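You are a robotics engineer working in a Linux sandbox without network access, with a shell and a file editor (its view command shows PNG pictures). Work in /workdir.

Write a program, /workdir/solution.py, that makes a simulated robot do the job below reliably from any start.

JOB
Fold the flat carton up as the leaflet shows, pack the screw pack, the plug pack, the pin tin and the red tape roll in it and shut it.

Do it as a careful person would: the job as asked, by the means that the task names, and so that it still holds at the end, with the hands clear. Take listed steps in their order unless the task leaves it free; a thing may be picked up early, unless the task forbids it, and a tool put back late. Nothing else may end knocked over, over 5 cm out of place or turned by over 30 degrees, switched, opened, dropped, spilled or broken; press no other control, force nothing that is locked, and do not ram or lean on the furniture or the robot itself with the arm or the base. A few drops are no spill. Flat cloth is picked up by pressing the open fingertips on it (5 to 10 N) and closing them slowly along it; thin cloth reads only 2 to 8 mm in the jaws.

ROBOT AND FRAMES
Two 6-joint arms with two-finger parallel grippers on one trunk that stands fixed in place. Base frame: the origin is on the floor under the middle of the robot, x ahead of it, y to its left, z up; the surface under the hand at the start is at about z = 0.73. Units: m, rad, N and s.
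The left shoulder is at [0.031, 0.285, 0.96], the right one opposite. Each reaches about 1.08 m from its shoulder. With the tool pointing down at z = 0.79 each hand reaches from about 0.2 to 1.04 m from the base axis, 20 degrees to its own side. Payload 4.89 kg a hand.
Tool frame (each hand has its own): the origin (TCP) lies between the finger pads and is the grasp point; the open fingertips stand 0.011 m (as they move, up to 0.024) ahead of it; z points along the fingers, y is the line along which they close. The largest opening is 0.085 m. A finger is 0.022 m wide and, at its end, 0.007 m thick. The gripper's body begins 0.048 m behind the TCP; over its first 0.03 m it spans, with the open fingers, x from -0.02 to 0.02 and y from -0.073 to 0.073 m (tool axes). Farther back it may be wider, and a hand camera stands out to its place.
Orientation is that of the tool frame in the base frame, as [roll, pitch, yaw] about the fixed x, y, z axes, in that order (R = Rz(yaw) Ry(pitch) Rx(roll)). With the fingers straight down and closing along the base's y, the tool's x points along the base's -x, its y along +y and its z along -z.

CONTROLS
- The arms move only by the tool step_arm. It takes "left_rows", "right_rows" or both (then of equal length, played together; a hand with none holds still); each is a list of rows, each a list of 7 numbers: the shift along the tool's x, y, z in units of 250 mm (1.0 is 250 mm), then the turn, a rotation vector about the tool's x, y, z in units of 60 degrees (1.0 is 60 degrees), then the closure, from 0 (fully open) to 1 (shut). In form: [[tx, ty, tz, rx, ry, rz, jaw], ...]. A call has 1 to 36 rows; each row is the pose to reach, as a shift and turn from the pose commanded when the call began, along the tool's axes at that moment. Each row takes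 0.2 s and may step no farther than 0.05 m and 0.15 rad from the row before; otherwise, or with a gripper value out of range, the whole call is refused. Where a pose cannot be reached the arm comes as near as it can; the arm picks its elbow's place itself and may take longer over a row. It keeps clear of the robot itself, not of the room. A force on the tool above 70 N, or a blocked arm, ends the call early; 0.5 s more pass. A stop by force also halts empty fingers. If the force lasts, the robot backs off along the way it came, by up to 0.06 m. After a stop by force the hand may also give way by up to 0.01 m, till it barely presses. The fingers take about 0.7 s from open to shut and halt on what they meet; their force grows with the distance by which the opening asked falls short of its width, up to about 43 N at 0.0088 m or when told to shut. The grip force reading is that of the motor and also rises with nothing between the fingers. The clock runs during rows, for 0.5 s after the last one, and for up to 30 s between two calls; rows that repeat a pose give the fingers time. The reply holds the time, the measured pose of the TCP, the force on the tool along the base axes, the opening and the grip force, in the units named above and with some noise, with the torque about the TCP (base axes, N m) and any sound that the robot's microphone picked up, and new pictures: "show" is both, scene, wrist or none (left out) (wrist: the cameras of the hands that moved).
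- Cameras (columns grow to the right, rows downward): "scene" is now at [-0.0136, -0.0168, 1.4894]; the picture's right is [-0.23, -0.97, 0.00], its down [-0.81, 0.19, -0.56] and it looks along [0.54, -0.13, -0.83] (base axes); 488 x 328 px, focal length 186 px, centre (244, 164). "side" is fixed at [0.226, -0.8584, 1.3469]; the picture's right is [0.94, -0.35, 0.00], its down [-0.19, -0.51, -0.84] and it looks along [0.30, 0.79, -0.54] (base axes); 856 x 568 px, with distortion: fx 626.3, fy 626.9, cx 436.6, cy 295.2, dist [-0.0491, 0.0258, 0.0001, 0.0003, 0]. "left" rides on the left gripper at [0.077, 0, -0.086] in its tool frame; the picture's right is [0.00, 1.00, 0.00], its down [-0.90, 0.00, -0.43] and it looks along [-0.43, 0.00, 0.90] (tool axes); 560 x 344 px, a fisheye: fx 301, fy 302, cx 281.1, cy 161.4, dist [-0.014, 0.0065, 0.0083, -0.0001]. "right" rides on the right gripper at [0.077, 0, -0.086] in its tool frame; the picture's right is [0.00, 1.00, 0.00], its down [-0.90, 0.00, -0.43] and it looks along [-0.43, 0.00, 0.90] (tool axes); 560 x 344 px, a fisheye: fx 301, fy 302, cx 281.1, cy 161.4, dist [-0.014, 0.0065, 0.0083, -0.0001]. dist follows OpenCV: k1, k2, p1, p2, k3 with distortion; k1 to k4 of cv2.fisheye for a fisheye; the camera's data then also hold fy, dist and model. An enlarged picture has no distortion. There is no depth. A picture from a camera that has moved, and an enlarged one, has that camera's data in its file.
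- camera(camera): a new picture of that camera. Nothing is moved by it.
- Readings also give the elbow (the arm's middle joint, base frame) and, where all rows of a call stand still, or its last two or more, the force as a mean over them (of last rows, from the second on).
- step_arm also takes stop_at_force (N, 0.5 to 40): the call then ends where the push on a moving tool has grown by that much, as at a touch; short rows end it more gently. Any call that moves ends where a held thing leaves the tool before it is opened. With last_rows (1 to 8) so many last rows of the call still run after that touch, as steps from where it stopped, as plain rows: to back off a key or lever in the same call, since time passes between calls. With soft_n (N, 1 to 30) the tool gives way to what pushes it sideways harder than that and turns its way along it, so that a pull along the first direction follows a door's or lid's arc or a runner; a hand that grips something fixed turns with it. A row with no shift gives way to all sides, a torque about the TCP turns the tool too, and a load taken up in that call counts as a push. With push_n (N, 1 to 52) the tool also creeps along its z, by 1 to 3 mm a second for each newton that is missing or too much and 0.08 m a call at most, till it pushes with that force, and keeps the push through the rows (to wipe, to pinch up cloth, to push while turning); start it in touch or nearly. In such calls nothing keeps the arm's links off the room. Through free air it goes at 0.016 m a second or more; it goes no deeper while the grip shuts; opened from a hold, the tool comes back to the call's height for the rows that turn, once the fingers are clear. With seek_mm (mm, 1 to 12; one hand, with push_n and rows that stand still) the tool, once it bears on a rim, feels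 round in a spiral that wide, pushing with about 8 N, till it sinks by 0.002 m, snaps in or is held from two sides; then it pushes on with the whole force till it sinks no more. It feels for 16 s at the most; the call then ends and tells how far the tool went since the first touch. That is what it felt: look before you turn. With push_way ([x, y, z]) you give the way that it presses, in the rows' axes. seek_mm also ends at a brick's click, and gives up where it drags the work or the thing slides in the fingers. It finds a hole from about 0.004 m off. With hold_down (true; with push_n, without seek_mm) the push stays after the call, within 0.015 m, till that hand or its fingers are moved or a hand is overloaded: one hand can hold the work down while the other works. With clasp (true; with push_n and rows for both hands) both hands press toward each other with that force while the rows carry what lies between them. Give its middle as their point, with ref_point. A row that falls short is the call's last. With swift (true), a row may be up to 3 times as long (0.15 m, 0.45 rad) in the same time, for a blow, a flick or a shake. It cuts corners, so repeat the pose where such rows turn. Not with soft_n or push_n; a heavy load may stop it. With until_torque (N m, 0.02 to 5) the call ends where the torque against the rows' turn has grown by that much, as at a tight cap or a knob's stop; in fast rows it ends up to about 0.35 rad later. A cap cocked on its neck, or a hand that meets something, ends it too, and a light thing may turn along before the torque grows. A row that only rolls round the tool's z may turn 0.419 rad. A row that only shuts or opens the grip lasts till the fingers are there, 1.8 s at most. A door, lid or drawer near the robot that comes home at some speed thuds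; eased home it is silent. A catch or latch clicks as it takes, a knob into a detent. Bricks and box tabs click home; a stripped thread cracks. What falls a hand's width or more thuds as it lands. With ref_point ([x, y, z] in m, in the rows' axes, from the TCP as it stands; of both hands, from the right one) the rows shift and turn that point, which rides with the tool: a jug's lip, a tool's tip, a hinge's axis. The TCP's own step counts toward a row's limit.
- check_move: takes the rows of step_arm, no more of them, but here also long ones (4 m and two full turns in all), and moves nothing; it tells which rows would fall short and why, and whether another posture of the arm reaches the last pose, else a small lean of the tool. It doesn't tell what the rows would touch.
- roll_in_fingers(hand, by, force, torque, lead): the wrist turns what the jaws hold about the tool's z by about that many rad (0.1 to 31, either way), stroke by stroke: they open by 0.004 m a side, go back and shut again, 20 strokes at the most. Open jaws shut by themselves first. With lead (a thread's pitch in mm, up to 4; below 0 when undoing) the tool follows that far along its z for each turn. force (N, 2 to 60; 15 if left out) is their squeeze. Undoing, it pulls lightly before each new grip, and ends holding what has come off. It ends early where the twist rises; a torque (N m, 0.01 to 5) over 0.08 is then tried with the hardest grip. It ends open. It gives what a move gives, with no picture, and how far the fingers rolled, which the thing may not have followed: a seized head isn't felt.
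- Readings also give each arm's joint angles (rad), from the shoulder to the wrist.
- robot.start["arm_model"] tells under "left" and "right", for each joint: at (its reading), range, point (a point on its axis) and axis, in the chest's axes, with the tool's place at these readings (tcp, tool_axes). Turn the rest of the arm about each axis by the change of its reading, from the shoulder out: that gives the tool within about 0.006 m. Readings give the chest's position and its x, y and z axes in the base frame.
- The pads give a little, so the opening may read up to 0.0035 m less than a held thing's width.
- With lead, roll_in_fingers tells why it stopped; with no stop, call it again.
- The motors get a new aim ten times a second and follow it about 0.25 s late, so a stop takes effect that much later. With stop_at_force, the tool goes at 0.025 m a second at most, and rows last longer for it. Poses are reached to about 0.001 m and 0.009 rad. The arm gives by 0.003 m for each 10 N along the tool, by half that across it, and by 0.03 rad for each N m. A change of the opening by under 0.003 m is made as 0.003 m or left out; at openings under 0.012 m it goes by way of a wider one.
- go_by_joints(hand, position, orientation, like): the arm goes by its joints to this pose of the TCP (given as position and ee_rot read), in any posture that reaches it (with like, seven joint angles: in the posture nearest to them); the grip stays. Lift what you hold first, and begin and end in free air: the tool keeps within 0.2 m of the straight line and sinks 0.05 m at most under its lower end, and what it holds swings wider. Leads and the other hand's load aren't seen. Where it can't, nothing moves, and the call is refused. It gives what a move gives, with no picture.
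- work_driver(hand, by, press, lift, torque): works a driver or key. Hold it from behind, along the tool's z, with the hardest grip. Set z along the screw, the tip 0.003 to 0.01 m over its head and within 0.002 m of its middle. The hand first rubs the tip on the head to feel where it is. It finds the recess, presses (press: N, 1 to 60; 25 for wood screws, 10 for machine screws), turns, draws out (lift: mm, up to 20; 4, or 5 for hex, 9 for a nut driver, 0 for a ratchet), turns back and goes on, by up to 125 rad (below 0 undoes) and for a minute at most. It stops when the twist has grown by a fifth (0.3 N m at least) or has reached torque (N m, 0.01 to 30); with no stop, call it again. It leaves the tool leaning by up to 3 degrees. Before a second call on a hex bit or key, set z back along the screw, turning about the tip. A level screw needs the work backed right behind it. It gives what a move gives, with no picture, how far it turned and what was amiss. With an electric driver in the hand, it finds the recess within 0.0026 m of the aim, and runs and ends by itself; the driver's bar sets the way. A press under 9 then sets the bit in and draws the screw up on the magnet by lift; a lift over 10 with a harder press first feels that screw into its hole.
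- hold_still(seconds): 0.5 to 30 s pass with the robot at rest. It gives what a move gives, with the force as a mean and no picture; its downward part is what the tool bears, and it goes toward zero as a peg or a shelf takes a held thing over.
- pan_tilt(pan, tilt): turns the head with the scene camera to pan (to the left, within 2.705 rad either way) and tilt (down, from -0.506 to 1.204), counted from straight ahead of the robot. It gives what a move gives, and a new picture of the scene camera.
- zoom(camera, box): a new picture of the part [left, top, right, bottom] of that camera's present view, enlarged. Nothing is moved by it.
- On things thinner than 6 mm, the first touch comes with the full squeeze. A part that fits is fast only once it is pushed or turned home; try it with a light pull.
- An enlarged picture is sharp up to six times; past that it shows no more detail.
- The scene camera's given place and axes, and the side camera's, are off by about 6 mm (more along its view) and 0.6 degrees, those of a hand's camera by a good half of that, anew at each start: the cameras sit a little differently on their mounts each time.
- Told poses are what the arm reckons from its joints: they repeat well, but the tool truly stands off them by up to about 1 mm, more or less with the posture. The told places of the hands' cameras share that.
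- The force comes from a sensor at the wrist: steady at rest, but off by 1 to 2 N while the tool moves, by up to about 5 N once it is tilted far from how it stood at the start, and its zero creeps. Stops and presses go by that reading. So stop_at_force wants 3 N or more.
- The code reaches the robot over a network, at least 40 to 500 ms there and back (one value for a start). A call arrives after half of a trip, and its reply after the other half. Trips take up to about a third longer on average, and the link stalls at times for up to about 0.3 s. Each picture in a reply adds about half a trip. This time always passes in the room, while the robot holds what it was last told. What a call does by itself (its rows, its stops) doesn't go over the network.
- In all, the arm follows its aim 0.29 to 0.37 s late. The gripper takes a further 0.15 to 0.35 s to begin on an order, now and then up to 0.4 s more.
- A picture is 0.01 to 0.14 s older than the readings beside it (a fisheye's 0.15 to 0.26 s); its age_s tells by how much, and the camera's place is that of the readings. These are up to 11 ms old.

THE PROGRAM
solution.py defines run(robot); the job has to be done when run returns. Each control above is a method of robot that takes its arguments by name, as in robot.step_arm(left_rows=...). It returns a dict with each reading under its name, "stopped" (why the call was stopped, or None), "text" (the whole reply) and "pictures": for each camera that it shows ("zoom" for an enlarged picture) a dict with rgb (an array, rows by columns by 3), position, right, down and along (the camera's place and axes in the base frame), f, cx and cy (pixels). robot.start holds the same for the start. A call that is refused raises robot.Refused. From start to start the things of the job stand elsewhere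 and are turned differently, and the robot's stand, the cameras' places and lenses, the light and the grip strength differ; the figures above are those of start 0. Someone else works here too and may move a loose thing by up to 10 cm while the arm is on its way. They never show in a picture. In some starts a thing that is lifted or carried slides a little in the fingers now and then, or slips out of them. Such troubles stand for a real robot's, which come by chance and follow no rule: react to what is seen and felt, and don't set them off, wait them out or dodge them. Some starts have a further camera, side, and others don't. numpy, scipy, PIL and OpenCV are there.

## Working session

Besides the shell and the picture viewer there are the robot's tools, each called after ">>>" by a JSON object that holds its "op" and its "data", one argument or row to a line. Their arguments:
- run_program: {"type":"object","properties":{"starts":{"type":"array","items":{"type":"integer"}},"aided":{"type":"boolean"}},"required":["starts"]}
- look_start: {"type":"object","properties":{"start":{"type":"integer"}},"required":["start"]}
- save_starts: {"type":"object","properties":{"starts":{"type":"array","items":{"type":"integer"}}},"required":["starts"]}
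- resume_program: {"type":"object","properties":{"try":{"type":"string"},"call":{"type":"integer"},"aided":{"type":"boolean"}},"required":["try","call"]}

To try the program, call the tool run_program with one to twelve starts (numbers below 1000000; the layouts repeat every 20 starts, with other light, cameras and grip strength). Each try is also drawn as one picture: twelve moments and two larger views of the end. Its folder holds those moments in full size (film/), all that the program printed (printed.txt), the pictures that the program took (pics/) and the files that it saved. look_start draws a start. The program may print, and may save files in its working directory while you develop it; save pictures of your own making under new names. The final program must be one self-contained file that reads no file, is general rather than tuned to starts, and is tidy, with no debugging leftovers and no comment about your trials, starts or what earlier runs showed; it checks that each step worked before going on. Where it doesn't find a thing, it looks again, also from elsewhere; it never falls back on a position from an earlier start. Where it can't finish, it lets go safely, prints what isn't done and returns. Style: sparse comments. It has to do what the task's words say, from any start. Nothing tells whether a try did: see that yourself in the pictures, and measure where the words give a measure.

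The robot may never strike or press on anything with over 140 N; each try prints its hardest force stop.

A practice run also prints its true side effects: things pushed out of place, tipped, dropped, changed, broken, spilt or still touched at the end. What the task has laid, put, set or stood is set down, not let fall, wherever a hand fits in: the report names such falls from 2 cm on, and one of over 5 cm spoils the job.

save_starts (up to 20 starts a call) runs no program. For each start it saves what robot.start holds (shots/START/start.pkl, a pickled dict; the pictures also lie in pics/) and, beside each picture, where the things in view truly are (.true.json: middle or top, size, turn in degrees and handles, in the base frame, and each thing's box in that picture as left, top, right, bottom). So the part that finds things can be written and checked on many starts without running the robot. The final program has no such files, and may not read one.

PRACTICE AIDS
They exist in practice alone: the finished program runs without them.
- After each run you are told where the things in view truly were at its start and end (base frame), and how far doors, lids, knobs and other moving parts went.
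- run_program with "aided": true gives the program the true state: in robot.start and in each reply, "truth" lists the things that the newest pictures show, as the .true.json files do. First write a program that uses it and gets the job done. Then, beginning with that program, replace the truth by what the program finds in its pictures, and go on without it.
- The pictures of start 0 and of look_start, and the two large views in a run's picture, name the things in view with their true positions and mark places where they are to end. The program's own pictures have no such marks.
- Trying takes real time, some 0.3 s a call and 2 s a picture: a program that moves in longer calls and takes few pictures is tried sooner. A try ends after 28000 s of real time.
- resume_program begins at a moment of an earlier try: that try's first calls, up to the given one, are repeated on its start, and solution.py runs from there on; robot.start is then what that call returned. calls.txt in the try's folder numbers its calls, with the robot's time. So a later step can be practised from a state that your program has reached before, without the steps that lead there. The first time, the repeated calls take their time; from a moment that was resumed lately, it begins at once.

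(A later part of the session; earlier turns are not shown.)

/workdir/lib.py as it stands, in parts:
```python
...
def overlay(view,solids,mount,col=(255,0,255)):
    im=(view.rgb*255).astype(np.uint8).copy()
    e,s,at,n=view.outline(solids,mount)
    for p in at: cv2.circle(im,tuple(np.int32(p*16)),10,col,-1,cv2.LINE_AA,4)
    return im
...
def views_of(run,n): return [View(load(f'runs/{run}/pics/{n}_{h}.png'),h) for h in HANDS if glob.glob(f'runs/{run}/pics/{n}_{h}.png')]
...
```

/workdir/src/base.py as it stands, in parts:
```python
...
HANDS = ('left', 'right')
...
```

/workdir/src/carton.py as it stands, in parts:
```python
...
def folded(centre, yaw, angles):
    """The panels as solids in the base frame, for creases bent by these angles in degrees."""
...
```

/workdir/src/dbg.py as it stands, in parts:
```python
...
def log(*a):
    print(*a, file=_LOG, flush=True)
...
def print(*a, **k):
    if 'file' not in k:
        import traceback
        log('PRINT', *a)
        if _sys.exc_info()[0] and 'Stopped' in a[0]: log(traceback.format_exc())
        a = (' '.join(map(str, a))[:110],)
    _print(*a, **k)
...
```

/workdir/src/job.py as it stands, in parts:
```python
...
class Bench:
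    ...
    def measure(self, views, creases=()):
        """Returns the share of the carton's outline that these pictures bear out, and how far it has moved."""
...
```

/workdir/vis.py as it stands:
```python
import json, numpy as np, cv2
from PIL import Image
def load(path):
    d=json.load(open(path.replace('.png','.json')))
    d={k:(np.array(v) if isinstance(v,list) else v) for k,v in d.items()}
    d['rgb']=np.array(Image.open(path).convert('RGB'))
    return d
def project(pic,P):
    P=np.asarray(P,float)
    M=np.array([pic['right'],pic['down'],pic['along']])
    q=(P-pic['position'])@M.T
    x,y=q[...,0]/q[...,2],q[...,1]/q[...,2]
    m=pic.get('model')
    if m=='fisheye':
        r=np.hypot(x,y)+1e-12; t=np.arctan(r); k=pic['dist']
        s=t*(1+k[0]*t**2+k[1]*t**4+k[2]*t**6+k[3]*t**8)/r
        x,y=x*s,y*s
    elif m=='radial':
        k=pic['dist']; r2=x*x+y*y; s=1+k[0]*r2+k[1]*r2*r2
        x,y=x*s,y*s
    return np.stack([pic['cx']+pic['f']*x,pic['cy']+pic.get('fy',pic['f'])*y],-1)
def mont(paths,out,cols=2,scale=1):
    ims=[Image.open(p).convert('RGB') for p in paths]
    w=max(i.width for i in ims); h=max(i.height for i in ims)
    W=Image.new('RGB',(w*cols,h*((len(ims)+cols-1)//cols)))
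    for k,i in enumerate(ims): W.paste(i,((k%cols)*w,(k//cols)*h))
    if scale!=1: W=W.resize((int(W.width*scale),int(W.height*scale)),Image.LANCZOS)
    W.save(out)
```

>>> {"op": "run_program", "data": {
  "starts": [4,7],
  "aided": true
}}

```text
start 4: the program ran to its end; ended at 797 s after 249 calls; force stops 0; side effects: none; picture: runs/043_start4/film.png
truly, at the start (base frame, m): flat carton middle [0.442, -0.046, 0.743], turned 168.0 degrees; screw pack middle [0.469, 0.226, 0.752], turned -35.0 degrees; flat carton inside top [0.442, -0.048, 0.745], turned 168.0 degrees; plug pack middle [0.575, 0.258, 0.752], turned 73.0 degrees; pin tin middle [0.619, -0.38, 0.751], turned -149.0 degrees; red tape roll middle [0.491, -0.405, 0.751], turned 44.0 degrees; flat carton left lid wing middle [0.497, -0.27, 0.743], turned to 0.0 degrees (shut 90.0, open 0.0); flat carton left back ear middle [0.529, -0.171, 0.743], turned to 0.0 degrees (shut 90.0, open 0.0); flat carton lid middle [0.399, -0.245, 0.743], turned to 0.0 degrees (shut 90.0, open 0.0); flat carton left front ear middle [0.573, 0.033, 0.743], turned to -0.0 degrees (shut 90.0, open 0.0); flat carton inner wall middle [0.476, 0.111, 0.743], turned to 0.0 degrees (shut 90.0, open 0.0); flat carton back wall middle [0.42, -0.148, 0.743], turned to -0.0 degrees (shut 90.0, open 0.0); flat carton lid flap middle [0.379, -0.337, 0.743], turned to 0.0 degrees (shut 90.0, open 0.0); flat carton board middle [0.498, -0.096, 0.736], turned -93.0 degrees; flat carton left side middle [0.551, -0.07, 0.743], turned to -0.0 degrees (shut 90.0, open 0.0); flat carton wall top middle [0.47, 0.083, 0.743], turned to -0.0 degrees (shut 90.0, open 0.0)
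truly, at the end (base frame, m): flat carton middle [0.44, -0.049, 0.743], turned 169.0 degrees; screw pack middle [0.483, -0.028, 0.755], turned -102.0 degrees; flat carton inside top [0.44, -0.051, 0.745], turned 169.0 degrees; plug pack middle [0.398, -0.07, 0.755], turned -101.0 degrees; pin tin middle [0.465, -0.087, 0.754], turned -86.0 degrees; red tape roll middle [0.415, -0.016, 0.754], turned 137.0 degrees; flat carton wall top middle [0.455, 0.025, 0.793], turned to 90.8 degrees (shut 90.0, open 0.0); flat carton left back ear middle [0.482, -0.135, 0.768], turned to 89.5 degrees (shut 90.0, open 0.0); flat carton right front ear middle [0.4, 0.036, 0.768], turned to 89.6 degrees (shut 90.0, open 0.0); flat carton back wall middle [0.424, -0.128, 0.769], turned to 87.7 degrees (shut 90.0, open 0.0); flat carton front wall middle [0.456, 0.028, 0.769], turned to 89.4 degrees (shut 90.0, open 0.0); flat carton inner wall middle [0.455, 0.021, 0.769], turned to 88.4 degrees (shut 90.0, open 0.0); flat carton lid flap middle [0.454, 0.017, 0.766], turned to 84.8 degrees (shut 90.0, open 0.0); flat carton left front ear middle [0.511, 0.014, 0.768], turned to 89.6 degrees (shut 90.0, open 0.0); flat carton right back ear middle [0.368, -0.112, 0.768], turned to 89.5 degrees (shut 90.0, open 0.0); flat carton lid middle [0.439, -0.056, 0.79], turned to 94.9 degrees (shut 90.0, open 0.0)
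truly, parts that move: flat carton left lid wing turns from 90 (shut) to 0 (open) degrees: 0 at the start, 0 to 164 on the way, 97.1 at the end; flat carton left back ear turns from 90 (shut) to 0 (open) degrees: 0 at the start, -71.5 to 160.6 on the way, 89.5 at the end; flat carton lid turns from 90 (shut) to 0 (open) degrees: 0 at the start, -1 to 94.9 on the way, 94.9 at the end; flat carton left front ear turns from 90 (shut) to 0 (open) degrees: -0 at the start, -71.6 to 157.5 on the way, 89.6 at the end; flat carton inner wall turns from 90 (shut) to 0 (open) degrees: 0 at the start, 0 to 109 on the way, 88.4 at the end; flat carton back wall turns from 90 (shut) to 0 (open) degrees: -0 at the start, -0 to 90.7 on the way, 87.7 at the end; flat carton lid flap turns from 90 (shut) to 0 (open) degrees: 0 at the start, -1.6 to 116.6 on the way, 84.8 at the end; flat carton left side turns from 90 (shut) to 0 (open) degrees: -0 at the start, -0 to 158.7 on the way, 90.5 at the end
Trying again: the pin tin has moved
The carton is folded, packed and shut.

start 7: the program ran to its end; ended at 1276 s after 437 calls; force stops 1, the hardest at 70 N; side effects: none; picture: runs/043_start7/film.png
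truly, at the start (base frame, m): flat carton middle [0.588, 0.037, 0.743], turned -180.0 degrees; screw pack middle [0.571, 0.271, 0.752], turned 8.0 degrees; flat carton inside top [0.588, 0.035, 0.745], turned -180.0 degrees; plug pack middle [0.641, 0.339, 0.752], turned -3.0 degrees; pin tin middle [0.697, -0.434, 0.751], turned 55.0 degrees; red tape roll middle [0.558, -0.349, 0.751], turned 60.0 degrees; flat carton wall top middle [0.588, 0.169, 0.743], turned to -0.0 degrees (shut 90.0, open 0.0); flat carton inner wall middle [0.588, 0.197, 0.743], turned to 0.0 degrees (shut 90.0, open 0.0); flat carton front wall middle [0.588, 0.141, 0.743], turned to -0.0 degrees (shut 90.0, open 0.0); flat carton right front ear middle [0.477, 0.141, 0.743], turned to -0.0 degrees (shut 90.0, open 0.0); flat carton lid middle [0.589, -0.167, 0.743], turned to 0.0 degrees (shut 90.0, open 0.0); flat carton lid flap middle [0.589, -0.261, 0.743], turned to 0.0 degrees (shut 90.0, open 0.0); flat carton right side middle [0.477, 0.036, 0.743], turned to 0.0 degrees (shut 90.0, open 0.0); flat carton right lid wing middle [0.487, -0.17, 0.743], turned to 0.0 degrees (shut 90.0, open 0.0); flat carton left front ear middle [0.7, 0.142, 0.743], turned to -0.0 degrees (shut 90.0, open 0.0); flat carton left lid wing middle [0.69, -0.17, 0.743], turned to 0.0 degrees (shut 90.0, open 0.0)
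truly, at the end (base frame, m): flat carton middle [0.444, 0.249, 0.743], turned -174.0 degrees; screw pack middle [0.484, 0.275, 0.755], turned -86.0 degrees; flat carton inside top [0.444, 0.247, 0.745], turned -174.0 degrees; plug pack middle [0.403, 0.236, 0.755], turned -93.0 degrees; pin tin middle [0.476, 0.222, 0.754], turned 120.0 degrees; red tape roll middle [0.407, 0.29, 0.754], turned 155.0 degrees; flat carton lid flap middle [0.455, 0.144, 0.924], turned to 68.1 degrees (shut 90.0, open 0.0); flat carton lid middle [0.456, 0.126, 0.843], turned to 59.3 degrees (shut 90.0, open 0.0); flat carton right lid wing middle [0.377, 0.136, 0.846], turned to 102.6 degrees (shut 90.0, open 0.0); flat carton left lid wing middle [0.557, 0.133, 0.846], turned to -7.8 degrees (shut 90.0, open 0.0); flat carton board middle [0.599, -0.035, 0.736], turned -90.0 degrees; flat carton wall top middle [0.436, 0.324, 0.794], turned to 90.0 degrees (shut 90.0, open 0.0); flat carton back wall middle [0.454, 0.148, 0.756], turned to 29.9 degrees (shut 90.0, open 0.0); flat carton front wall middle [0.436, 0.327, 0.769], turned to 89.4 degrees (shut 90.0, open 0.0); flat carton left front ear middle [0.494, 0.33, 0.769], turned to 89.6 degrees (shut 90.0, open 0.0); flat carton right back ear middle [0.394, 0.17, 0.768], turned to 94.6 degrees (shut 90.0, open 0.0)
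truly, parts that move: flat carton wall top turns from 90 (shut) to 0 (open) degrees: -0 at the start, -0 to 98.4 on the way, 90 at the end; flat carton inner wall turns from 90 (shut) to 0 (open) degrees: 0 at the start, 0 to 109.3 on the way, 89.2 at the end; flat carton front wall turns from 90 (shut) to 0 (open) degrees: -0 at the start, -0 to 90.8 on the way, 89.4 at the end; flat carton right front ear turns from 90 (shut) to 0 (open) degrees: -0 at the start, -70.9 to 157.8 on the way, 89.6 at the end; flat carton lid turns from 90 (shut) to 0 (open) degrees: 0 at the start, -0.9 to 106.1 on the way, 59.3 at the end; flat carton lid flap turns from 90 (shut) to 0 (open) degrees: 0 at the start, -2 to 128.6 on the way, 68.1 at the end; flat carton right side turns from 90 (shut) to 0 (open) degrees: 0 at the start, 0 to 158.5 on the way, 91.5 at the end; flat carton right lid wing turns from 90 (shut) to 0 (open) degrees: 0 at the start, 0 to 171.8 on the way, 102.6 at the end
Trying again: the plug pack was not found
Trying again: the plug pack has moved
Trying again: the plug pack was not found
Trying again: the plug pack was not found
Trying again: the plug pack was not found
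Trying again: stopped in row 3 (left hand): the force on the tool passed its limit at 70 N (the readings are f
Stopped: it did not work in several tries. Not done: shut the lid
```

```bash
cd /workdir; cat > lg.sh <<'E'
#!/bin/bash
# short digest of a run's log
grep -nE "PRINT|ITEM|END|Traceback|Error|out of reach|CLEAR=-|CLEAR=[0-4]$|limit|share=0\.[0-6]|moved=\(-?[0-9]{2}|,-?[0-9]{2}\.[0-9],-?[0-9.]+\) share" runs/$1/log.txt | cut -c1-${2:-190}
E
bash lg.sh 043_start4; echo; bash lg.sh 043_start7; grep -n "fold_wing" runs/043_start*/log.txt | cut -c1-200
```

```text
170:   ITEM screw pack left [0.469 0.227 0.751] tilt 6 share 0.85 (array([-0.2, -0.8,  0.9]), 0)
177:   SURVEY moved=(-1.2,0.3,-0.1) share=0.67 w+=95 w-=97 be+=85 be-=87 ba=35 li=1 fl=55 || true-est=(1.0,0.5,0.4) fr=89 to=91 in=88 ba=40 fl=58 s+=91 fe+=90 be+=95 w+=98 s-=90 fe-=90 be-=9
187:   ITEM plug pack left [0.575 0.259 0.753] tilt 2 share 0.12 (array([-0.5, -0.8, -0.7]), 0)
194:   SURVEY moved=(0.1,-1.4,-0.3) share=0.58 w+=96 w-=97 be+=85 be-=89 ba=36 li=1 fl=55 || true-est=(-0.3,2.5,0.6) fr=89 to=91 in=88 ba=36 fl=58 s+=91 fe+=90 be+=95 w+=98 s-=90 fe-=90 be-=
206:   ITEM pin tin right [ 0.619 -0.38   0.75 ] tilt 0 share 0.99 (array([0.5, 0.1, 0.8]), 0)
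208:PRINT Trying again: the pin tin has moved
219:   ITEM pin tin right [ 0.58 -0.33  0.75] tilt 1 share 1.00 (array([0.1, 0.1, 0.8]), 0)
226:   SURVEY moved=(-0.2,0.5,-0.4) share=0.53 w+=97 w-=100 be+=85 be-=91 ba=34 li=-0 fl=55 || true-est=(0.5,-0.2,0.6) fr=89 to=91 in=88 ba=36 fl=58 s+=91 fe+=90 be+=95 w+=98 s-=90 fe-=90 be
236:   ITEM red tape roll right [ 0.491 -0.405  0.75 ] tilt 7 share 0.98 (array([-1.1, -0.1,  0.6]), 0)
243:   SURVEY moved=(1.3,0.4,-0.4) share=0.48 w+=97 w-=100 be+=85 be-=92 ba=35 li=-0 fl=55 || true-est=(-1.3,-0.1,0.6) fr=89 to=91 in=88 ba=36 fl=58 s+=91 fe+=90 be+=95 w+=98 s-=90 fe-=90 be
272:PRINT The carton is folded, packed and shut.
274:END true-est=(0.4,0.2,0.2) fr=89 to=91 in=88 ba=88 li=95 fl=85 s+=91 fe+=90 be+=90 w+=98 s-=90 fe-=90 be-=90 w-=97 scre=[-38, -29, 12],0 plug=[37, 29, 12],0 pin =[-32, 33, 11],0 red =[31

144:#139 t=335 fold_wing:853<attempt:1062 | F tip=[-142.4, 202.3, 204.7] F=[-1, -1, -1] gap=0.0 ERR=120mm,2d left hand out of reach, approached as far as the arm can: row 12 (row 12: joint 3
170:   ITEM screw pack left [0.572 0.271 0.751] tilt 1 share 0.28 (array([-0.5, -0.1,  0.6]), 0)
187:   ITEM plug pack left [0.641 0.339 0.751] tilt 2 share 0.37 (array([-0.3, -0.3,  0.9]), 0)
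194:   SURVEY moved=(-0.9,-0.8,-0.0) share=0.59 w+=129 w-=94 be+=85 be-=87 ba=36 li=3 fl=55 || true-est=(1.0,1.6,-0.0) fr=89 to=91 in=88 ba=34 li=3 fl=58 s+=91 fe+=90 be+=94 w+=95 s-=91 fe-=
206:   ITEM pin tin right [ 0.696 -0.432  0.752] tilt 4 share 1.00 (array([ 1.5, -1.7, -0.9]), 0)
213:   SURVEY moved=(-0.0,-0.0,0.0) share=0.01 w+=129 w-=94 be+=85 be-=88 ba=35 li=3 fl=55 || true-est=(152.0,-171.8,7.9) fr=89 to=91 in=88 ba=38 li=4 fl=58 s+=91 fe+=90 be+=94 w+=95 s-=91 f
215:   SURVEY moved=(-0.0,-0.0,0.0) share=0.03 w+=129 w-=94 be+=85 be-=88 ba=35 li=3 fl=55 || true-est=(152.0,-171.8,7.9) fr=89 to=91 in=88 ba=37 li=4 fl=58 s+=91 fe+=90 be+=94 w+=95 s-=91 f
217:   SURVEY moved=(-0.0,-0.0,0.0) share=0.03 w+=129 w-=94 be+=85 be-=88 ba=35 li=3 fl=55 || true-est=(152.0,-171.8,7.9) fr=89 to=91 in=88 ba=37 li=4 fl=58 s+=91 fe+=90 be+=94 w+=95 s-=91 f
219:   SURVEY moved=(-0.0,-0.0,0.0) share=0.04 w+=129 w-=94 be+=85 be-=88 ba=35 li=3 fl=55 || true-est=(153.0,-171.8,7.9) fr=89 to=91 in=88 ba=35 li=4 fl=58 s+=91 fe+=90 be+=94 w+=95 s-=91 f
224:   SURVEY moved=(127.7,-192.0,7.8) share=0.41 w+=129 w-=94 be+=85 be-=88 ba=30 li=0 fl=54 || true-est=(0.5,1.0,-0.9) fr=89 to=91 in=88 fl=58 s+=91 fe+=90 be+=94 w+=94 s-=91 fe-=90 be-=94
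236:   ITEM pin tin right [ 0.564 -0.009  0.755] tilt 2 share 0.75 (array([ 1.3, -0.4,  0.2]), 0)
243:   SURVEY moved=(1.0,-1.3,-0.0) share=0.54 ba=3 li=0 fl=56 be+=85 w+=95 be-=94 w-=1 || true-est=(-2.1,2.6,0.1) fr=89 to=91 in=88 ba=3 fl=58 s+=91 fe+=90 be+=94 w+=94 s-=92 fe-=90 be-=94
253:   SURVEY moved=(0.1,0.0,0.0) share=0.69 ba=3 li=0 fl=57 be+=85 w+=95 be-=94 w-=-0 || true-est=(-1.0,1.3,0.1) fr=89 to=91 in=88 ba=3 fl=58 s+=91 fe+=90 be+=94 w+=94 s-=92 fe-=90 be-=94
257:   ITEM red tape roll right [ 0.557 -0.348  0.752] tilt 8 share 0.94 (array([ 1. , -0.8, -0.9]), 0)
264:   SURVEY moved=(2.5,-0.9,-0.2) share=0.53 ba=3 li=0 fl=57 be+=85 w+=95 be-=94 w-=-0 || true-est=(-3.4,2.2,0.4) fr=89 to=91 in=88 ba=3 fl=58 s+=91 fe+=90 be+=94 w+=94 s-=92 fe-=90 be-=94
293:PRINT Trying again: the plug pack was not found
294:#266 t=746 look:531<look_over:543 | B tip=[6.1, 92.4, 193.0] F=[0, 0, 1] gap=83.2 ERR=101mm,5d CLEAR=-26 right hand out of reach, approached as far as the arm can: row 10 (row 10: the ar
296:#267 t=748 look:531<look_over:543 | B tip=[6.0, 95.2, 193.3] F=[0, 0, 0] gap=83.2 ERR=69mm,5d CLEAR=-22 right hand out of reach, approached as far as the arm can: row 2 (row 2: the arm w
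298:#268 t=749 look:531<look_over:543 | B tip=[6.1, 94.1, 193.3] F=[0, 1, 0] gap=83.2 ERR=140mm,5d CLEAR=-28 right hand out of reach, approached as far as the arm can: row 2 (row 2: the arm 
300:#269 t=753 look:531<look_out:537 | F tip=[-99.8, 57.0, 308.0] F=[-1, 0, 0] gap=85.0 | B tip=[-66.6, 396.4, 304.7] F=[1, 1, 1] gap=83.2 CLEAR=-21
305:   ITEM plug pack right [0.404 0.181 0.748] tilt 69 share 0.31 (array([ 6. , -1. ,  6.6]), 0)
307:PRINT Trying again: the plug pack has moved
314:   SURVEY moved=(0.4,0.2,0.0) share=0.69 ba=3 li=1 fl=57 be+=85 w+=95 be-=94 w-=0 || true-est=(-1.1,1.3,0.1) fr=89 to=91 in=88 ba=3 fl=58 s+=91 fe+=90 be+=94 w+=94 s-=92 fe-=90 be-=94
339:PRINT Trying again: the plug pack was not found
345:   SURVEY moved=(0.3,0.1,-0.0) share=0.67 ba=3 li=1 fl=57 be+=85 w+=96 be-=94 w-=0 || true-est=(-1.0,1.3,0.2) fr=89 to=91 in=88 ba=3 fl=58 s+=91 fe+=90 be+=94 w+=94 s-=92 fe-=90 be-=94
368:PRINT Trying again: the plug pack was not found
374:   SURVEY moved=(0.1,0.5,-0.1) share=0.67 ba=3 li=1 fl=57 be+=85 w+=96 be-=93 w-=0 || true-est=(-0.8,1.1,0.2) fr=89 to=91 in=88 ba=3 fl=58 s+=91 fe+=90 be+=94 w+=94 s-=92 fe-=90 be-=94
399:PRINT Trying again: the plug pack was not found
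400:#355 t=1068 look:531<look_over:543 | B tip=[-8.8, 54.4, 178.9] F=[0, 0, 1] gap=83.5 ERR=69mm,3d right hand out of reach, approached as far as the arm can: row 13 (row 13: the arm would m
423:   SURVEY moved=(0.3,0.3,0.1) share=0.69 li=2 ba=13 fl=88 be+=85 w+=96 be-=93 w-=-2 || true-est=(-0.5,2.0,0.1) fr=89 to=91 in=88 ba=12 li=3 fl=62 s+=91 fe+=90 be+=94 w+=94 s-=92 fe-=90 b
434:PRINT Trying again: stopped in row 3 (left hand): the force on the tool passed its limit at 70 N (the readings are from after the stop); the commanded pose is now the measured one
439:   SURVEY moved=(-3.6,-24.4,-0.2) share=0.65 li=66 ba=6 fl=87 be+=85 w+=97 be-=93 w-=-4 || true-est=(0.5,1.6,0.2) fr=89 to=90 in=89 ba=21 li=55 fl=68 s+=91 fe+=90 be+=94 w+=95 s-=92 fe-=
441:   SURVEY moved=(0.1,-0.6,-0.0) share=0.69 li=60 ba=11 fl=84 be+=85 w+=97 be-=91 w-=-3 || true-est=(0.4,2.1,0.3) fr=89 to=90 in=89 ba=16 li=55 fl=68 s+=91 fe+=90 be+=94 w+=95 s-=92 fe-=9
462:   SURVEY moved=(-0.0,-0.0,0.0) share=0.40 li=91 ba=89 fl=88 be+=85 w+=97 be-=91 w-=-3 || true-est=(-1.2,-3.7,0.3) fr=89 to=90 in=89 ba=34 li=70 fl=68 s+=91 fe+=90 be+=95 w+=100 s-=92 fe
464:   SURVEY moved=(-0.8,-3.9,0.1) share=0.49 li=95 ba=36 fl=88 be+=85 w+=97 be-=91 w-=-3 || true-est=(-0.4,0.2,0.2) fr=89 to=90 in=89 ba=34 li=70 fl=68 s+=91 fe+=90 be+=95 w+=100 s-=92 fe-
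466:   SURVEY moved=(-0.4,-1.6,0.0) share=0.64 li=36 ba=35 fl=88 be+=85 w+=97 be-=90 w-=-1 || true-est=(0.0,1.8,0.2) fr=89 to=90 in=89 ba=10 li=73 fl=68 s+=91 fe+=90 be+=95 w+=100 s-=92 fe-=
487:   SURVEY moved=(-0.3,-2.8,-0.2) share=0.45 li=78 ba=70 fl=88 be+=85 w+=97 be-=90 w-=-1 || true-est=(-0.1,-0.4,0.4) fr=89 to=90 in=89 ba=38 li=66 fl=68 s+=92 fe+=90 be+=95 w+=103 s-=89 f
489:   SURVEY moved=(-0.0,-1.1,-0.1) share=0.64 li=99 ba=22 fl=88 be+=85 w+=97 be-=90 w-=-1 || true-est=(-0.1,0.6,0.5) fr=89 to=90 in=89 ba=22 li=83 fl=68 s+=92 fe+=90 be+=95 w+=103 s-=89 fe
490:PRINT Stopped: it did not work in several tries. Not done: shut the lid
491:Traceback (most recent call last):
503:END true-est=(-0.1,0.6,0.5) fr=89 to=90 in=89 ba=30 li=59 fl=68 s+=92 fe+=90 be+=95 w+=103 s-=89 fe-=90 be-=94 w-=-8 scre=[-42, -21, 12],0 plug=[42, 10, 12],0 pin =[-29, 31, 11],0 red =[
runs/043_start4/log.txt:144:#139 t=403 fold_wing:853<attempt:1062 | F tip=[-126.9, 213.6, 87.3] F=[0, 1, 1] gap=0.0
runs/043_start4/log.txt:145:#140 t=411 fold_wing:854<attempt:1062 | F tip=[-53.1, 182.2, 117.7] F=[2, 2, -1] gap=0.0 ERR=2mm,0d
runs/043_start4/log.txt:146:#142 t=422 fold_wing:856<attempt:1062 | F tip=[-108.1, 175.1, 214.1] F=[0, 0, 1] gap=0.0
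runs/043_start4/log.txt:149:#144 t=431 fold_wing:853<attempt:1062 | F tip=[126.7, 213.8, 87.1] F=[0, 0, 0] gap=0.0
runs/043_start4/log.txt:150:#145 t=439 fold_wing:854<attempt:1062 | F tip=[51.4, 183.0, 117.0] F=[-1, 2, -1] gap=0.0
runs/043_start4/log.txt:151:#147 t=451 fold_wing:856<attempt:1062 | F tip=[108.4, 175.5, 214.3] F=[-1, 0, 0] gap=0.0
runs/043_start7/log.txt:144:#139 t=335 fold_wing:853<attempt:1062 | F tip=[-142.4, 202.3, 204.7] F=[-1, -1, -1] gap=0.0 ERR=120mm,2d left hand out of reach, approached as far as the arm can: row 12 (r
runs/043_start7/log.txt:145:#141 t=345 fold_wing:854<attempt:1062 | F tip=[-51.9, 183.7, 115.7] F=[0, 1, -1] gap=0.0
runs/043_start7/log.txt:146:#143 t=356 fold_wing:856<attempt:1062 | F tip=[-108.5, 175.1, 214.5] F=[0, 1, -2] gap=0.0
runs/043_start7/log.txt:149:#145 t=363 fold_wing:853<attempt:1062 | F tip=[126.9, 213.7, 87.3] F=[0, 1, -2] gap=0.0
runs/043_start7/log.txt:150:#146 t=371 fold_wing:854<attempt:1062 | F tip=[52.6, 182.4, 117.0] F=[-2, 2, -4] gap=0.0 oF=[4, -2, -1]
runs/043_start7/log.txt:151:#148 t=382 fold_wing:856<attempt:1062 | F tip=[108.9, 174.1, 214.4] F=[-1, 0, -2] gap=0.0
```

View /workdir/runs/043_start7/film.png

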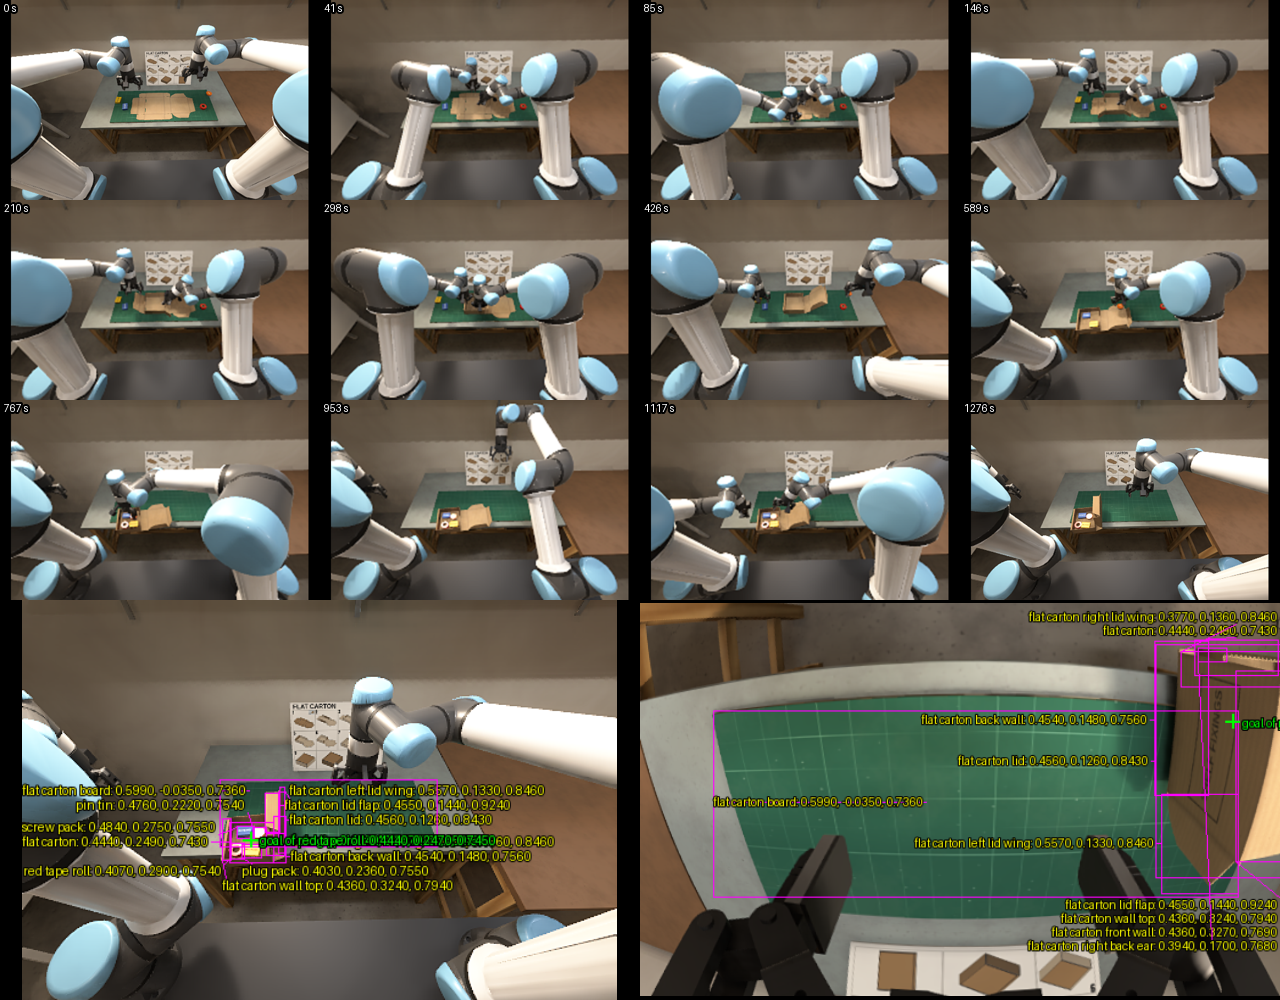

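```bash
cd /workdir && sed -n '144p;147,148p;152,153p;196,226p' runs/043_start7/log.txt | cut -c1-330; grep -h "PRINT Trying" runs/043_start4/printed.txt; sed -n '203,220p' runs/043_start4/log.txt | cut -c1-170
```

```text
#139 t=335 fold_wing:853<attempt:1062 | F tip=[-142.4, 202.3, 204.7] F=[-1, -1, -1] gap=0.0 ERR=120mm,2d left hand out of reach, approached as far as the arm can: row 12 (row 12: joint 3 at its end (1 is at the shoulder); short by 0.015 m and 0.035 rad)
#144 t=359 look:531<look_over:543 | F tip=[30.2, 0.3, 159.1] F=[0, 0, 0] gap=85.0
   SURVEY moved=(0.7,-0.0,0.1) share=0.96 w-=95 be+=85 be-=85 ba=37 li=7 || true-est=(-0.5,0.6,-0.0) fr=90 to=92 in=87 ba=38 li=7 s+=92 fe+=90 be+=94 s-=92 fe-=90 be-=94 w-=-2
#149 t=385 look:531<look_over:543 | F tip=[29.8, -0.4, 159.5] F=[1, 1, 0] gap=85.0
   SURVEY moved=(-2.3,0.4,-0.3) share=0.99 w+=130 w-=95 be+=85 be-=85 ba=37 li=8 || true-est=(-0.1,0.2,0.3) fr=90 to=92 in=87 ba=39 li=7 s+=92 fe+=90 be+=94 w+=95 s-=92 fe-=90 be-=94 w-=-2
#186 t=487 touch:498<set_down:1040 | F tip=[37.5, 32.3, 7.3] F=[0, 0, -1] gap=41.5 ERR=5mm,0d STOP stopped in row 17 (left hand): the force on the tool changed
#187 t=488 grip:501<set_down:1046 | F tip=[37.5, 32.3, 9.2] F=[0, 0, 0] gap=52.5
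#188 t=490 set_down:1048<pack:1054 | F tip=[37.4, 32.0, 109.0] F=[-1, 0, 0] gap=52.5
#189 t=495 look:531<look_over:543 | F tip=[29.2, -0.0, 159.4] F=[0, 0, -1] gap=85.0
   SURVEY moved=(0.9,0.7,0.0) share=0.99 w+=129 w-=94 be+=85 be-=87 ba=35 li=3 fl=55 || true-est=(0.1,0.9,-0.0) fr=89 to=91 in=88 ba=34 li=3 fl=58 s+=91 fe+=90 be+=94 w+=95 s-=91 fe-=90 be-=94 w-=-2
#190 t=497 look:531<look_over:543 | F tip=[30.0, 40.5, 159.7] F=[0, 0, -1] gap=85.0
   SURVEY moved=(-0.0,-0.8,0.0) share=0.98 w+=129 w-=94 be+=85 be-=88 ba=35 li=3 fl=55 || true-est=(0.1,1.7,-0.1) fr=89 to=91 in=88 ba=34 li=3 fl=58 s+=91 fe+=90 be+=94 w+=95 s-=91 fe-=90 be-=94 w-=-2
#191 t=501 park:951<find_item:962 | F tip=[148.8, -357.8, 257.1] F=[0, 0, 1] gap=85.0
#192 t=504 look:531<find_item:967 | B tip=[-107.6, 483.0, 149.6] F=[0, 1, 0] gap=85.0
#193 t=508 look:531<find_item:967 | B tip=[-107.7, 482.2, 149.5] F=[0, 0, 0] gap=85.0
   ITEM pin tin right [ 0.696 -0.432  0.752] tilt 4 share 1.00 (array([ 1.5, -1.7, -0.9]), 0)
#194 t=512 look:531<take:993 | B tip=[-112.0, 470.3, 58.7] F=[0, 1, 0] gap=66.1
#195 t=513 take:998<pack:1052 | B tip=[-110.7, 471.6, 37.0] F=[0, 1, 0] gap=66.1
#196 t=516 touch:498<take:999 | B tip=[-110.7, 471.6, 8.4] F=[0, 0, 0] gap=66.1
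#197 t=517 grip:501<take:1003 | B tip=[-110.5, 471.7, 4.3] F=[0, 1, 0] gap=47.6
#199 t=527 carry:1028<pack:1053 | B tip=[-32.1, 32.0, 84.7] F=[1, 0, 0] gap=47.6
#200 t=528 look:531<set_down:1035 | B tip=[-32.1, 31.9, 84.7] F=[1, 0, 0] gap=47.6
   SURVEY moved=(-0.0,-0.0,0.0) share=0.01 w+=129 w-=94 be+=85 be-=88 ba=35 li=3 fl=55 || true-est=(152.0,-171.8,7.9) fr=89 to=91 in=88 ba=38 li=4 fl=58 s+=91 fe+=90 be+=94 w+=95 s-=91 fe-=90 be-=94
#201 t=534 look:531<look_over:543 | B tip=[28.6, 0.8, 148.5] F=[0, 1, 0] gap=47.6
   SURVEY moved=(-0.0,-0.0,0.0) share=0.03 w+=129 w-=94 be+=85 be-=88 ba=35 li=3 fl=55 || true-est=(152.0,-171.8,7.9) fr=89 to=91 in=88 ba=37 li=4 fl=58 s+=91 fe+=90 be+=94 w+=95 s-=91 fe-=90 be-=94
#202 t=536 look:531<look_over:543 | B tip=[29.2, 0.5, 148.0] F=[0, 0, 1] gap=47.6
   SURVEY moved=(-0.0,-0.0,0.0) share=0.03 w+=129 w-=94 be+=85 be-=88 ba=35 li=3 fl=55 || true-est=(152.0,-171.8,7.9) fr=89 to=91 in=88 ba=37 li=4 fl=58 s+=91 fe+=90 be+=94 w+=95 s-=91 fe-=90 be-=94
#203 t=539 look:531<look_over:543 | B tip=[29.4, 50.6, 147.4] F=[0, 1, 0] gap=47.6
   SURVEY moved=(-0.0,-0.0,0.0) share=0.04 w+=129 w-=94 be+=85 be-=88 ba=35 li=3 fl=55 || true-est=(153.0,-171.8,7.9) fr=89 to=91 in=88 ba=35 li=4 fl=58 s+=91 fe+=90 be+=94 w+=95 s-=91 fe-=90 be-=94
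#204 t=548 touch:498<withdraw:520 | B tip=[28.6, 50.5, 8.1] F=[0, 1, 0] gap=47.6 ERR=20mm,0d STOP stopped in row 36 (right hand): the force on the tool change
#205 t=550 withdraw:523<survey:591 | B tip=[28.4, 50.5, 11.0] F=[0, 1, 0] gap=61.5
#206 t=552 withdraw:526<survey:591 | B tip=[23.8, 50.6, 141.0] F=[0, 1, 0] gap=61.5
#207 t=555 look:531<look_out:537 | F tip=[-54.7, -129.9, 307.3] F=[0, -1, 0] gap=85.0 | B tip=[-60.4, 209.6, 306.1] F=[0, 1, 1] gap=84.7
   SURVEY moved=(127.7,-192.0,7.8) share=0.41 w+=129 w-=94 be+=85 be-=88 ba=30 li=0 fl=54 || true-est=(0.5,1.0,-0.9) fr=89 to=91 in=88 fl=58 s+=91 fe+=90 be+=94 w+=94 s-=91 fe-=90 be-=94
#208 t=559 look:531<look_over:543 | B tip=[25.7, -0.5, 160.2] F=[0, 0, 0] gap=84.7 ERR=3mm,0d
   SURVEY moved=(1.5,-0.1,-1.0) share=0.75 ba=-0 li=0 fl=56 be+=85 w+=95 be-=94 w-=0 || true-est=(-1.0,1.1,0.1) fr=89 to=91 in=88 fl=58 s+=91 fe+=90 be+=94 w+=94 s-=91 fe-=90 be-=94
#191 t=599 park:951<find_item:962 | F tip=[61.3, -354.7, 256.6] F=[0, 0, 1] gap=82.9
#192 t=603 look:531<find_item:967 | B tip=[-248.2, 292.7, 148.5] F=[1, 1, 0] gap=85.0
#193 t=607 look:531<find_item:967 | B tip=[-248.0, 291.8, 148.9] F=[0, 0, -1] gap=85.0
   ITEM pin tin right [ 0.619 -0.38   0.75 ] tilt 0 share 0.99 (array([0.5, 0.1, 0.8]), 0)
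#194 t=611 look:531<take:993 | B tip=[-239.6, 290.2, 57.2] F=[1, 0, -1] gap=65.9
PRINT Trying again: the pin tin has moved
#195 t=614 withdraw:526<attempt:1065 | B tip=[-239.5, 290.4, 187.4] F=[0, 0, 0] gap=65.9
#196 t=618 look:531<look_over:543 | B tip=[28.5, -1.5, 157.8] F=[0, 0, -1] gap=85.0
   SURVEY moved=(-0.3,1.4,-0.0) share=0.91 w+=97 w-=97 be+=85 be-=90 ba=36 li=1 fl=55 || true-est=(0.2,0.2,0.3) fr=89 to=91 in=88 ba=36 fl=58 s+=91 fe+=90 be+=95 w+=98 s-
#197 t=622 look:531<look_over:543 | B tip=[29.2, 39.8, 159.1] F=[1, 1, -1] gap=85.0
   SURVEY moved=(0.1,-0.7,0.0) share=0.94 w+=97 w-=97 be+=85 be-=91 ba=35 li=1 fl=55 || true-est=(0.1,1.0,0.3) fr=89 to=91 in=88 ba=36 fl=58 s+=91 fe+=90 be+=95 w+=98 s-=
#198 t=625 look:531<look_over:543 | B tip=[28.8, -40.2, 158.4] F=[1, 0, 0] gap=85.0
   SURVEY moved=(-0.2,0.6,0.1) share=0.97 w+=97 w-=100 be+=85 be-=91 ba=32 li=-1 fl=55 || true-est=(0.3,0.4,0.2) fr=89 to=91 in=88 ba=36 fl=58 s+=91 fe+=90 be+=95 w+=98 s
#199 t=627 park:951<find_item:962 | F tip=[60.3, -354.7, 255.6] F=[0, 0, 0] gap=82.9
#200 t=632 look:531<find_item:967 | B tip=[-186.4, 256.2, 148.6] F=[1, 0, -1] gap=85.0
#201 t=636 look:531<find_item:967 | B tip=[-187.3, 255.4, 149.2] F=[0, 1, -1] gap=85.0
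   ITEM pin tin right [ 0.58 -0.33  0.75] tilt 1 share 1.00 (array([0.1, 0.1, 0.8]), 0)
#202 t=640 look:531<take:993 | B tip=[-191.1, 248.4, 57.4] F=[0, 0, -1] gap=66.2
```

```bash
cd /workdir && ls runs/043_start7/pics | grep png | tr '\n' ' ' | cut -c1-1200; python3 - <<'E'
import pickle
s=pickle.load(open('/workdir/shots/0/start.pkl','rb'))
import json
print(json.dumps(s['arm_model']['left'],default=lambda a:a.tolist())[:1500])
E
cat t5.py
```

```text
000_left.png 000_right.png 000_scene.png 000_side.png 001_left.png 001_right.png 002_left.png 002_right.png 004_left.png 004_right.png 015_left.png 042_left.png 068_left.png 076_left.png 084_left.png 090_left.png 113_left.png 140_left.png 142_left.png 142_right.png 152_right.png 158_right.png 171_left.png 179_left.png 185_left.png 198_left.png 198_right.png 200_left.png 201_left.png 202_left.png 208_left.png 214_left.png 216_left.png 217_left.png 218_left.png 224_left.png 229_left.png 230_left.png 233_right.png 234_right.png 235_right.png 241_right.png 243_right.png 244_right.png 245_right.png 249_left.png 249_right.png 250_right.png 256_right.png 258_right.png 259_right.png 260_right.png 266_right.png 271_right.png 272_right.png 273_right.png 276_right.png 277_right.png 278_right.png 284_right.png 290_right.png 291_left.png 291_right.png 292_left.png 292_right.png 293_left.png 293_right.png 295_right.png 296_right.png 297_left.png 297_right.png 299_left.png 299_right.png 300_left.png 300_right.png 301_left.png 301_right.png 302_left.png 302_right.png 304_right.png 305_right.png 306_left.png 306_right.png 307_left.png 307_right.png 310_right.png 311_right.png 312_left.png 312_right
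{"at": [0.20926, 0.05672, 0.0, 1.71828, 1.77587, 1.56923, 0.20979], "range": [[-2.96706, 2.96706], [-1.65806, 1.95477], [0.0, 0.0], [0.03491, 2.86234], [-1.15192, 4.76475], [-2.96706, 2.96706], [-3.05433, 3.05433]], "point": [[0.06, 0.42, 0.0], [0.0313, 0.285, 0.0], [0.0313, 0.285, 0.0], [0.0821, 0.4082, 0.4243], [0.4576, 0.3284, 0.3449], [0.4312, 0.2042, 0.3449], [0.5291, 0.1832, 0.245]], "axis": [[0.0, 0.0, -1.0], [0.2077, 0.9782, 0.0], [0.0, 0.0, 0.0], [0.2077, 0.9782, 0.0], [-0.2077, -0.9782, 0.0], [0.9782, -0.2077, 0.001], [-0.0007, 0.0017, 1.0]], "slides": [false, false, false, false, false, false, false], "tcp": [0.5292, 0.183, 0.1029], "tool_axes": [[-1.0, -0.0006, -0.0007], [-0.0006, 1.0, -0.0017], [0.0007, -0.0017, -1.0]]}
from lib import *
import sys
run=sys.argv[1]; S,nums=surveys(run); ims=[]
for k in map(int,sys.argv[2:]):
    st=S[sorted(S)[k]][0]
    for v in views_of(run,nums[k]):
        ims.append(overlay(v,folded(st['c'],st['yaw'],st['angles']),st['mounts'][v.hand])[20:500,60:740])
if len(ims)%2: ims.append(ims[0]*0)
cv2.imwrite('pics/m.png',np.vstack([np.hstack(ims[i:i+2]) for i in range(0,len(ims),2)])[:,:,::-1])
```

```bash
cd /workdir && cat >> lib.py <<'E'
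def measured(run):
    """[(call, state, views)] for each measure() of a run"""
    S=pickle.load(open(f'runs/{run}/states.pkl','rb'))
    nums=sorted({int(f.split('/')[-1][:3]) for h in HANDS for f in glob.glob(f'runs/{run}/pics/*_{h}.png')})
    L=open(f'runs/{run}/log.txt').read().splitlines()
    looks=[int(l.split()[0][1:]) for l in L if l.startswith('#') and ' look:' in l]
    pic=dict(zip(looks,nums[1:]))
    return {c:(S[c][0],'%03d'%pic[c]) for c in S if c in pic}, pic
E
cat > t5.py <<'E'
from lib import *
import sys
run=sys.argv[1]; M,pic=measured(run); ims=[]
for c in map(int,sys.argv[2:]):
    st=M[max(k for k in M if k<=c)][0]
    for v in views_of(run,'%03d'%pic[c]):
        ims.append(overlay(v,folded(st['c'],st['yaw'],st['angles']),st['mounts'][v.hand])[20:500,60:740])
if len(ims)%2: ims.append(ims[0]*0)
cv2.imwrite('pics/m.png',np.vstack([np.hstack(ims[i:i+2]) for i in range(0,len(ims),2)])[:,:,::-1])
E
python3 t5.py 043_start7 144 149 189 190
```

```text
(no output)
```

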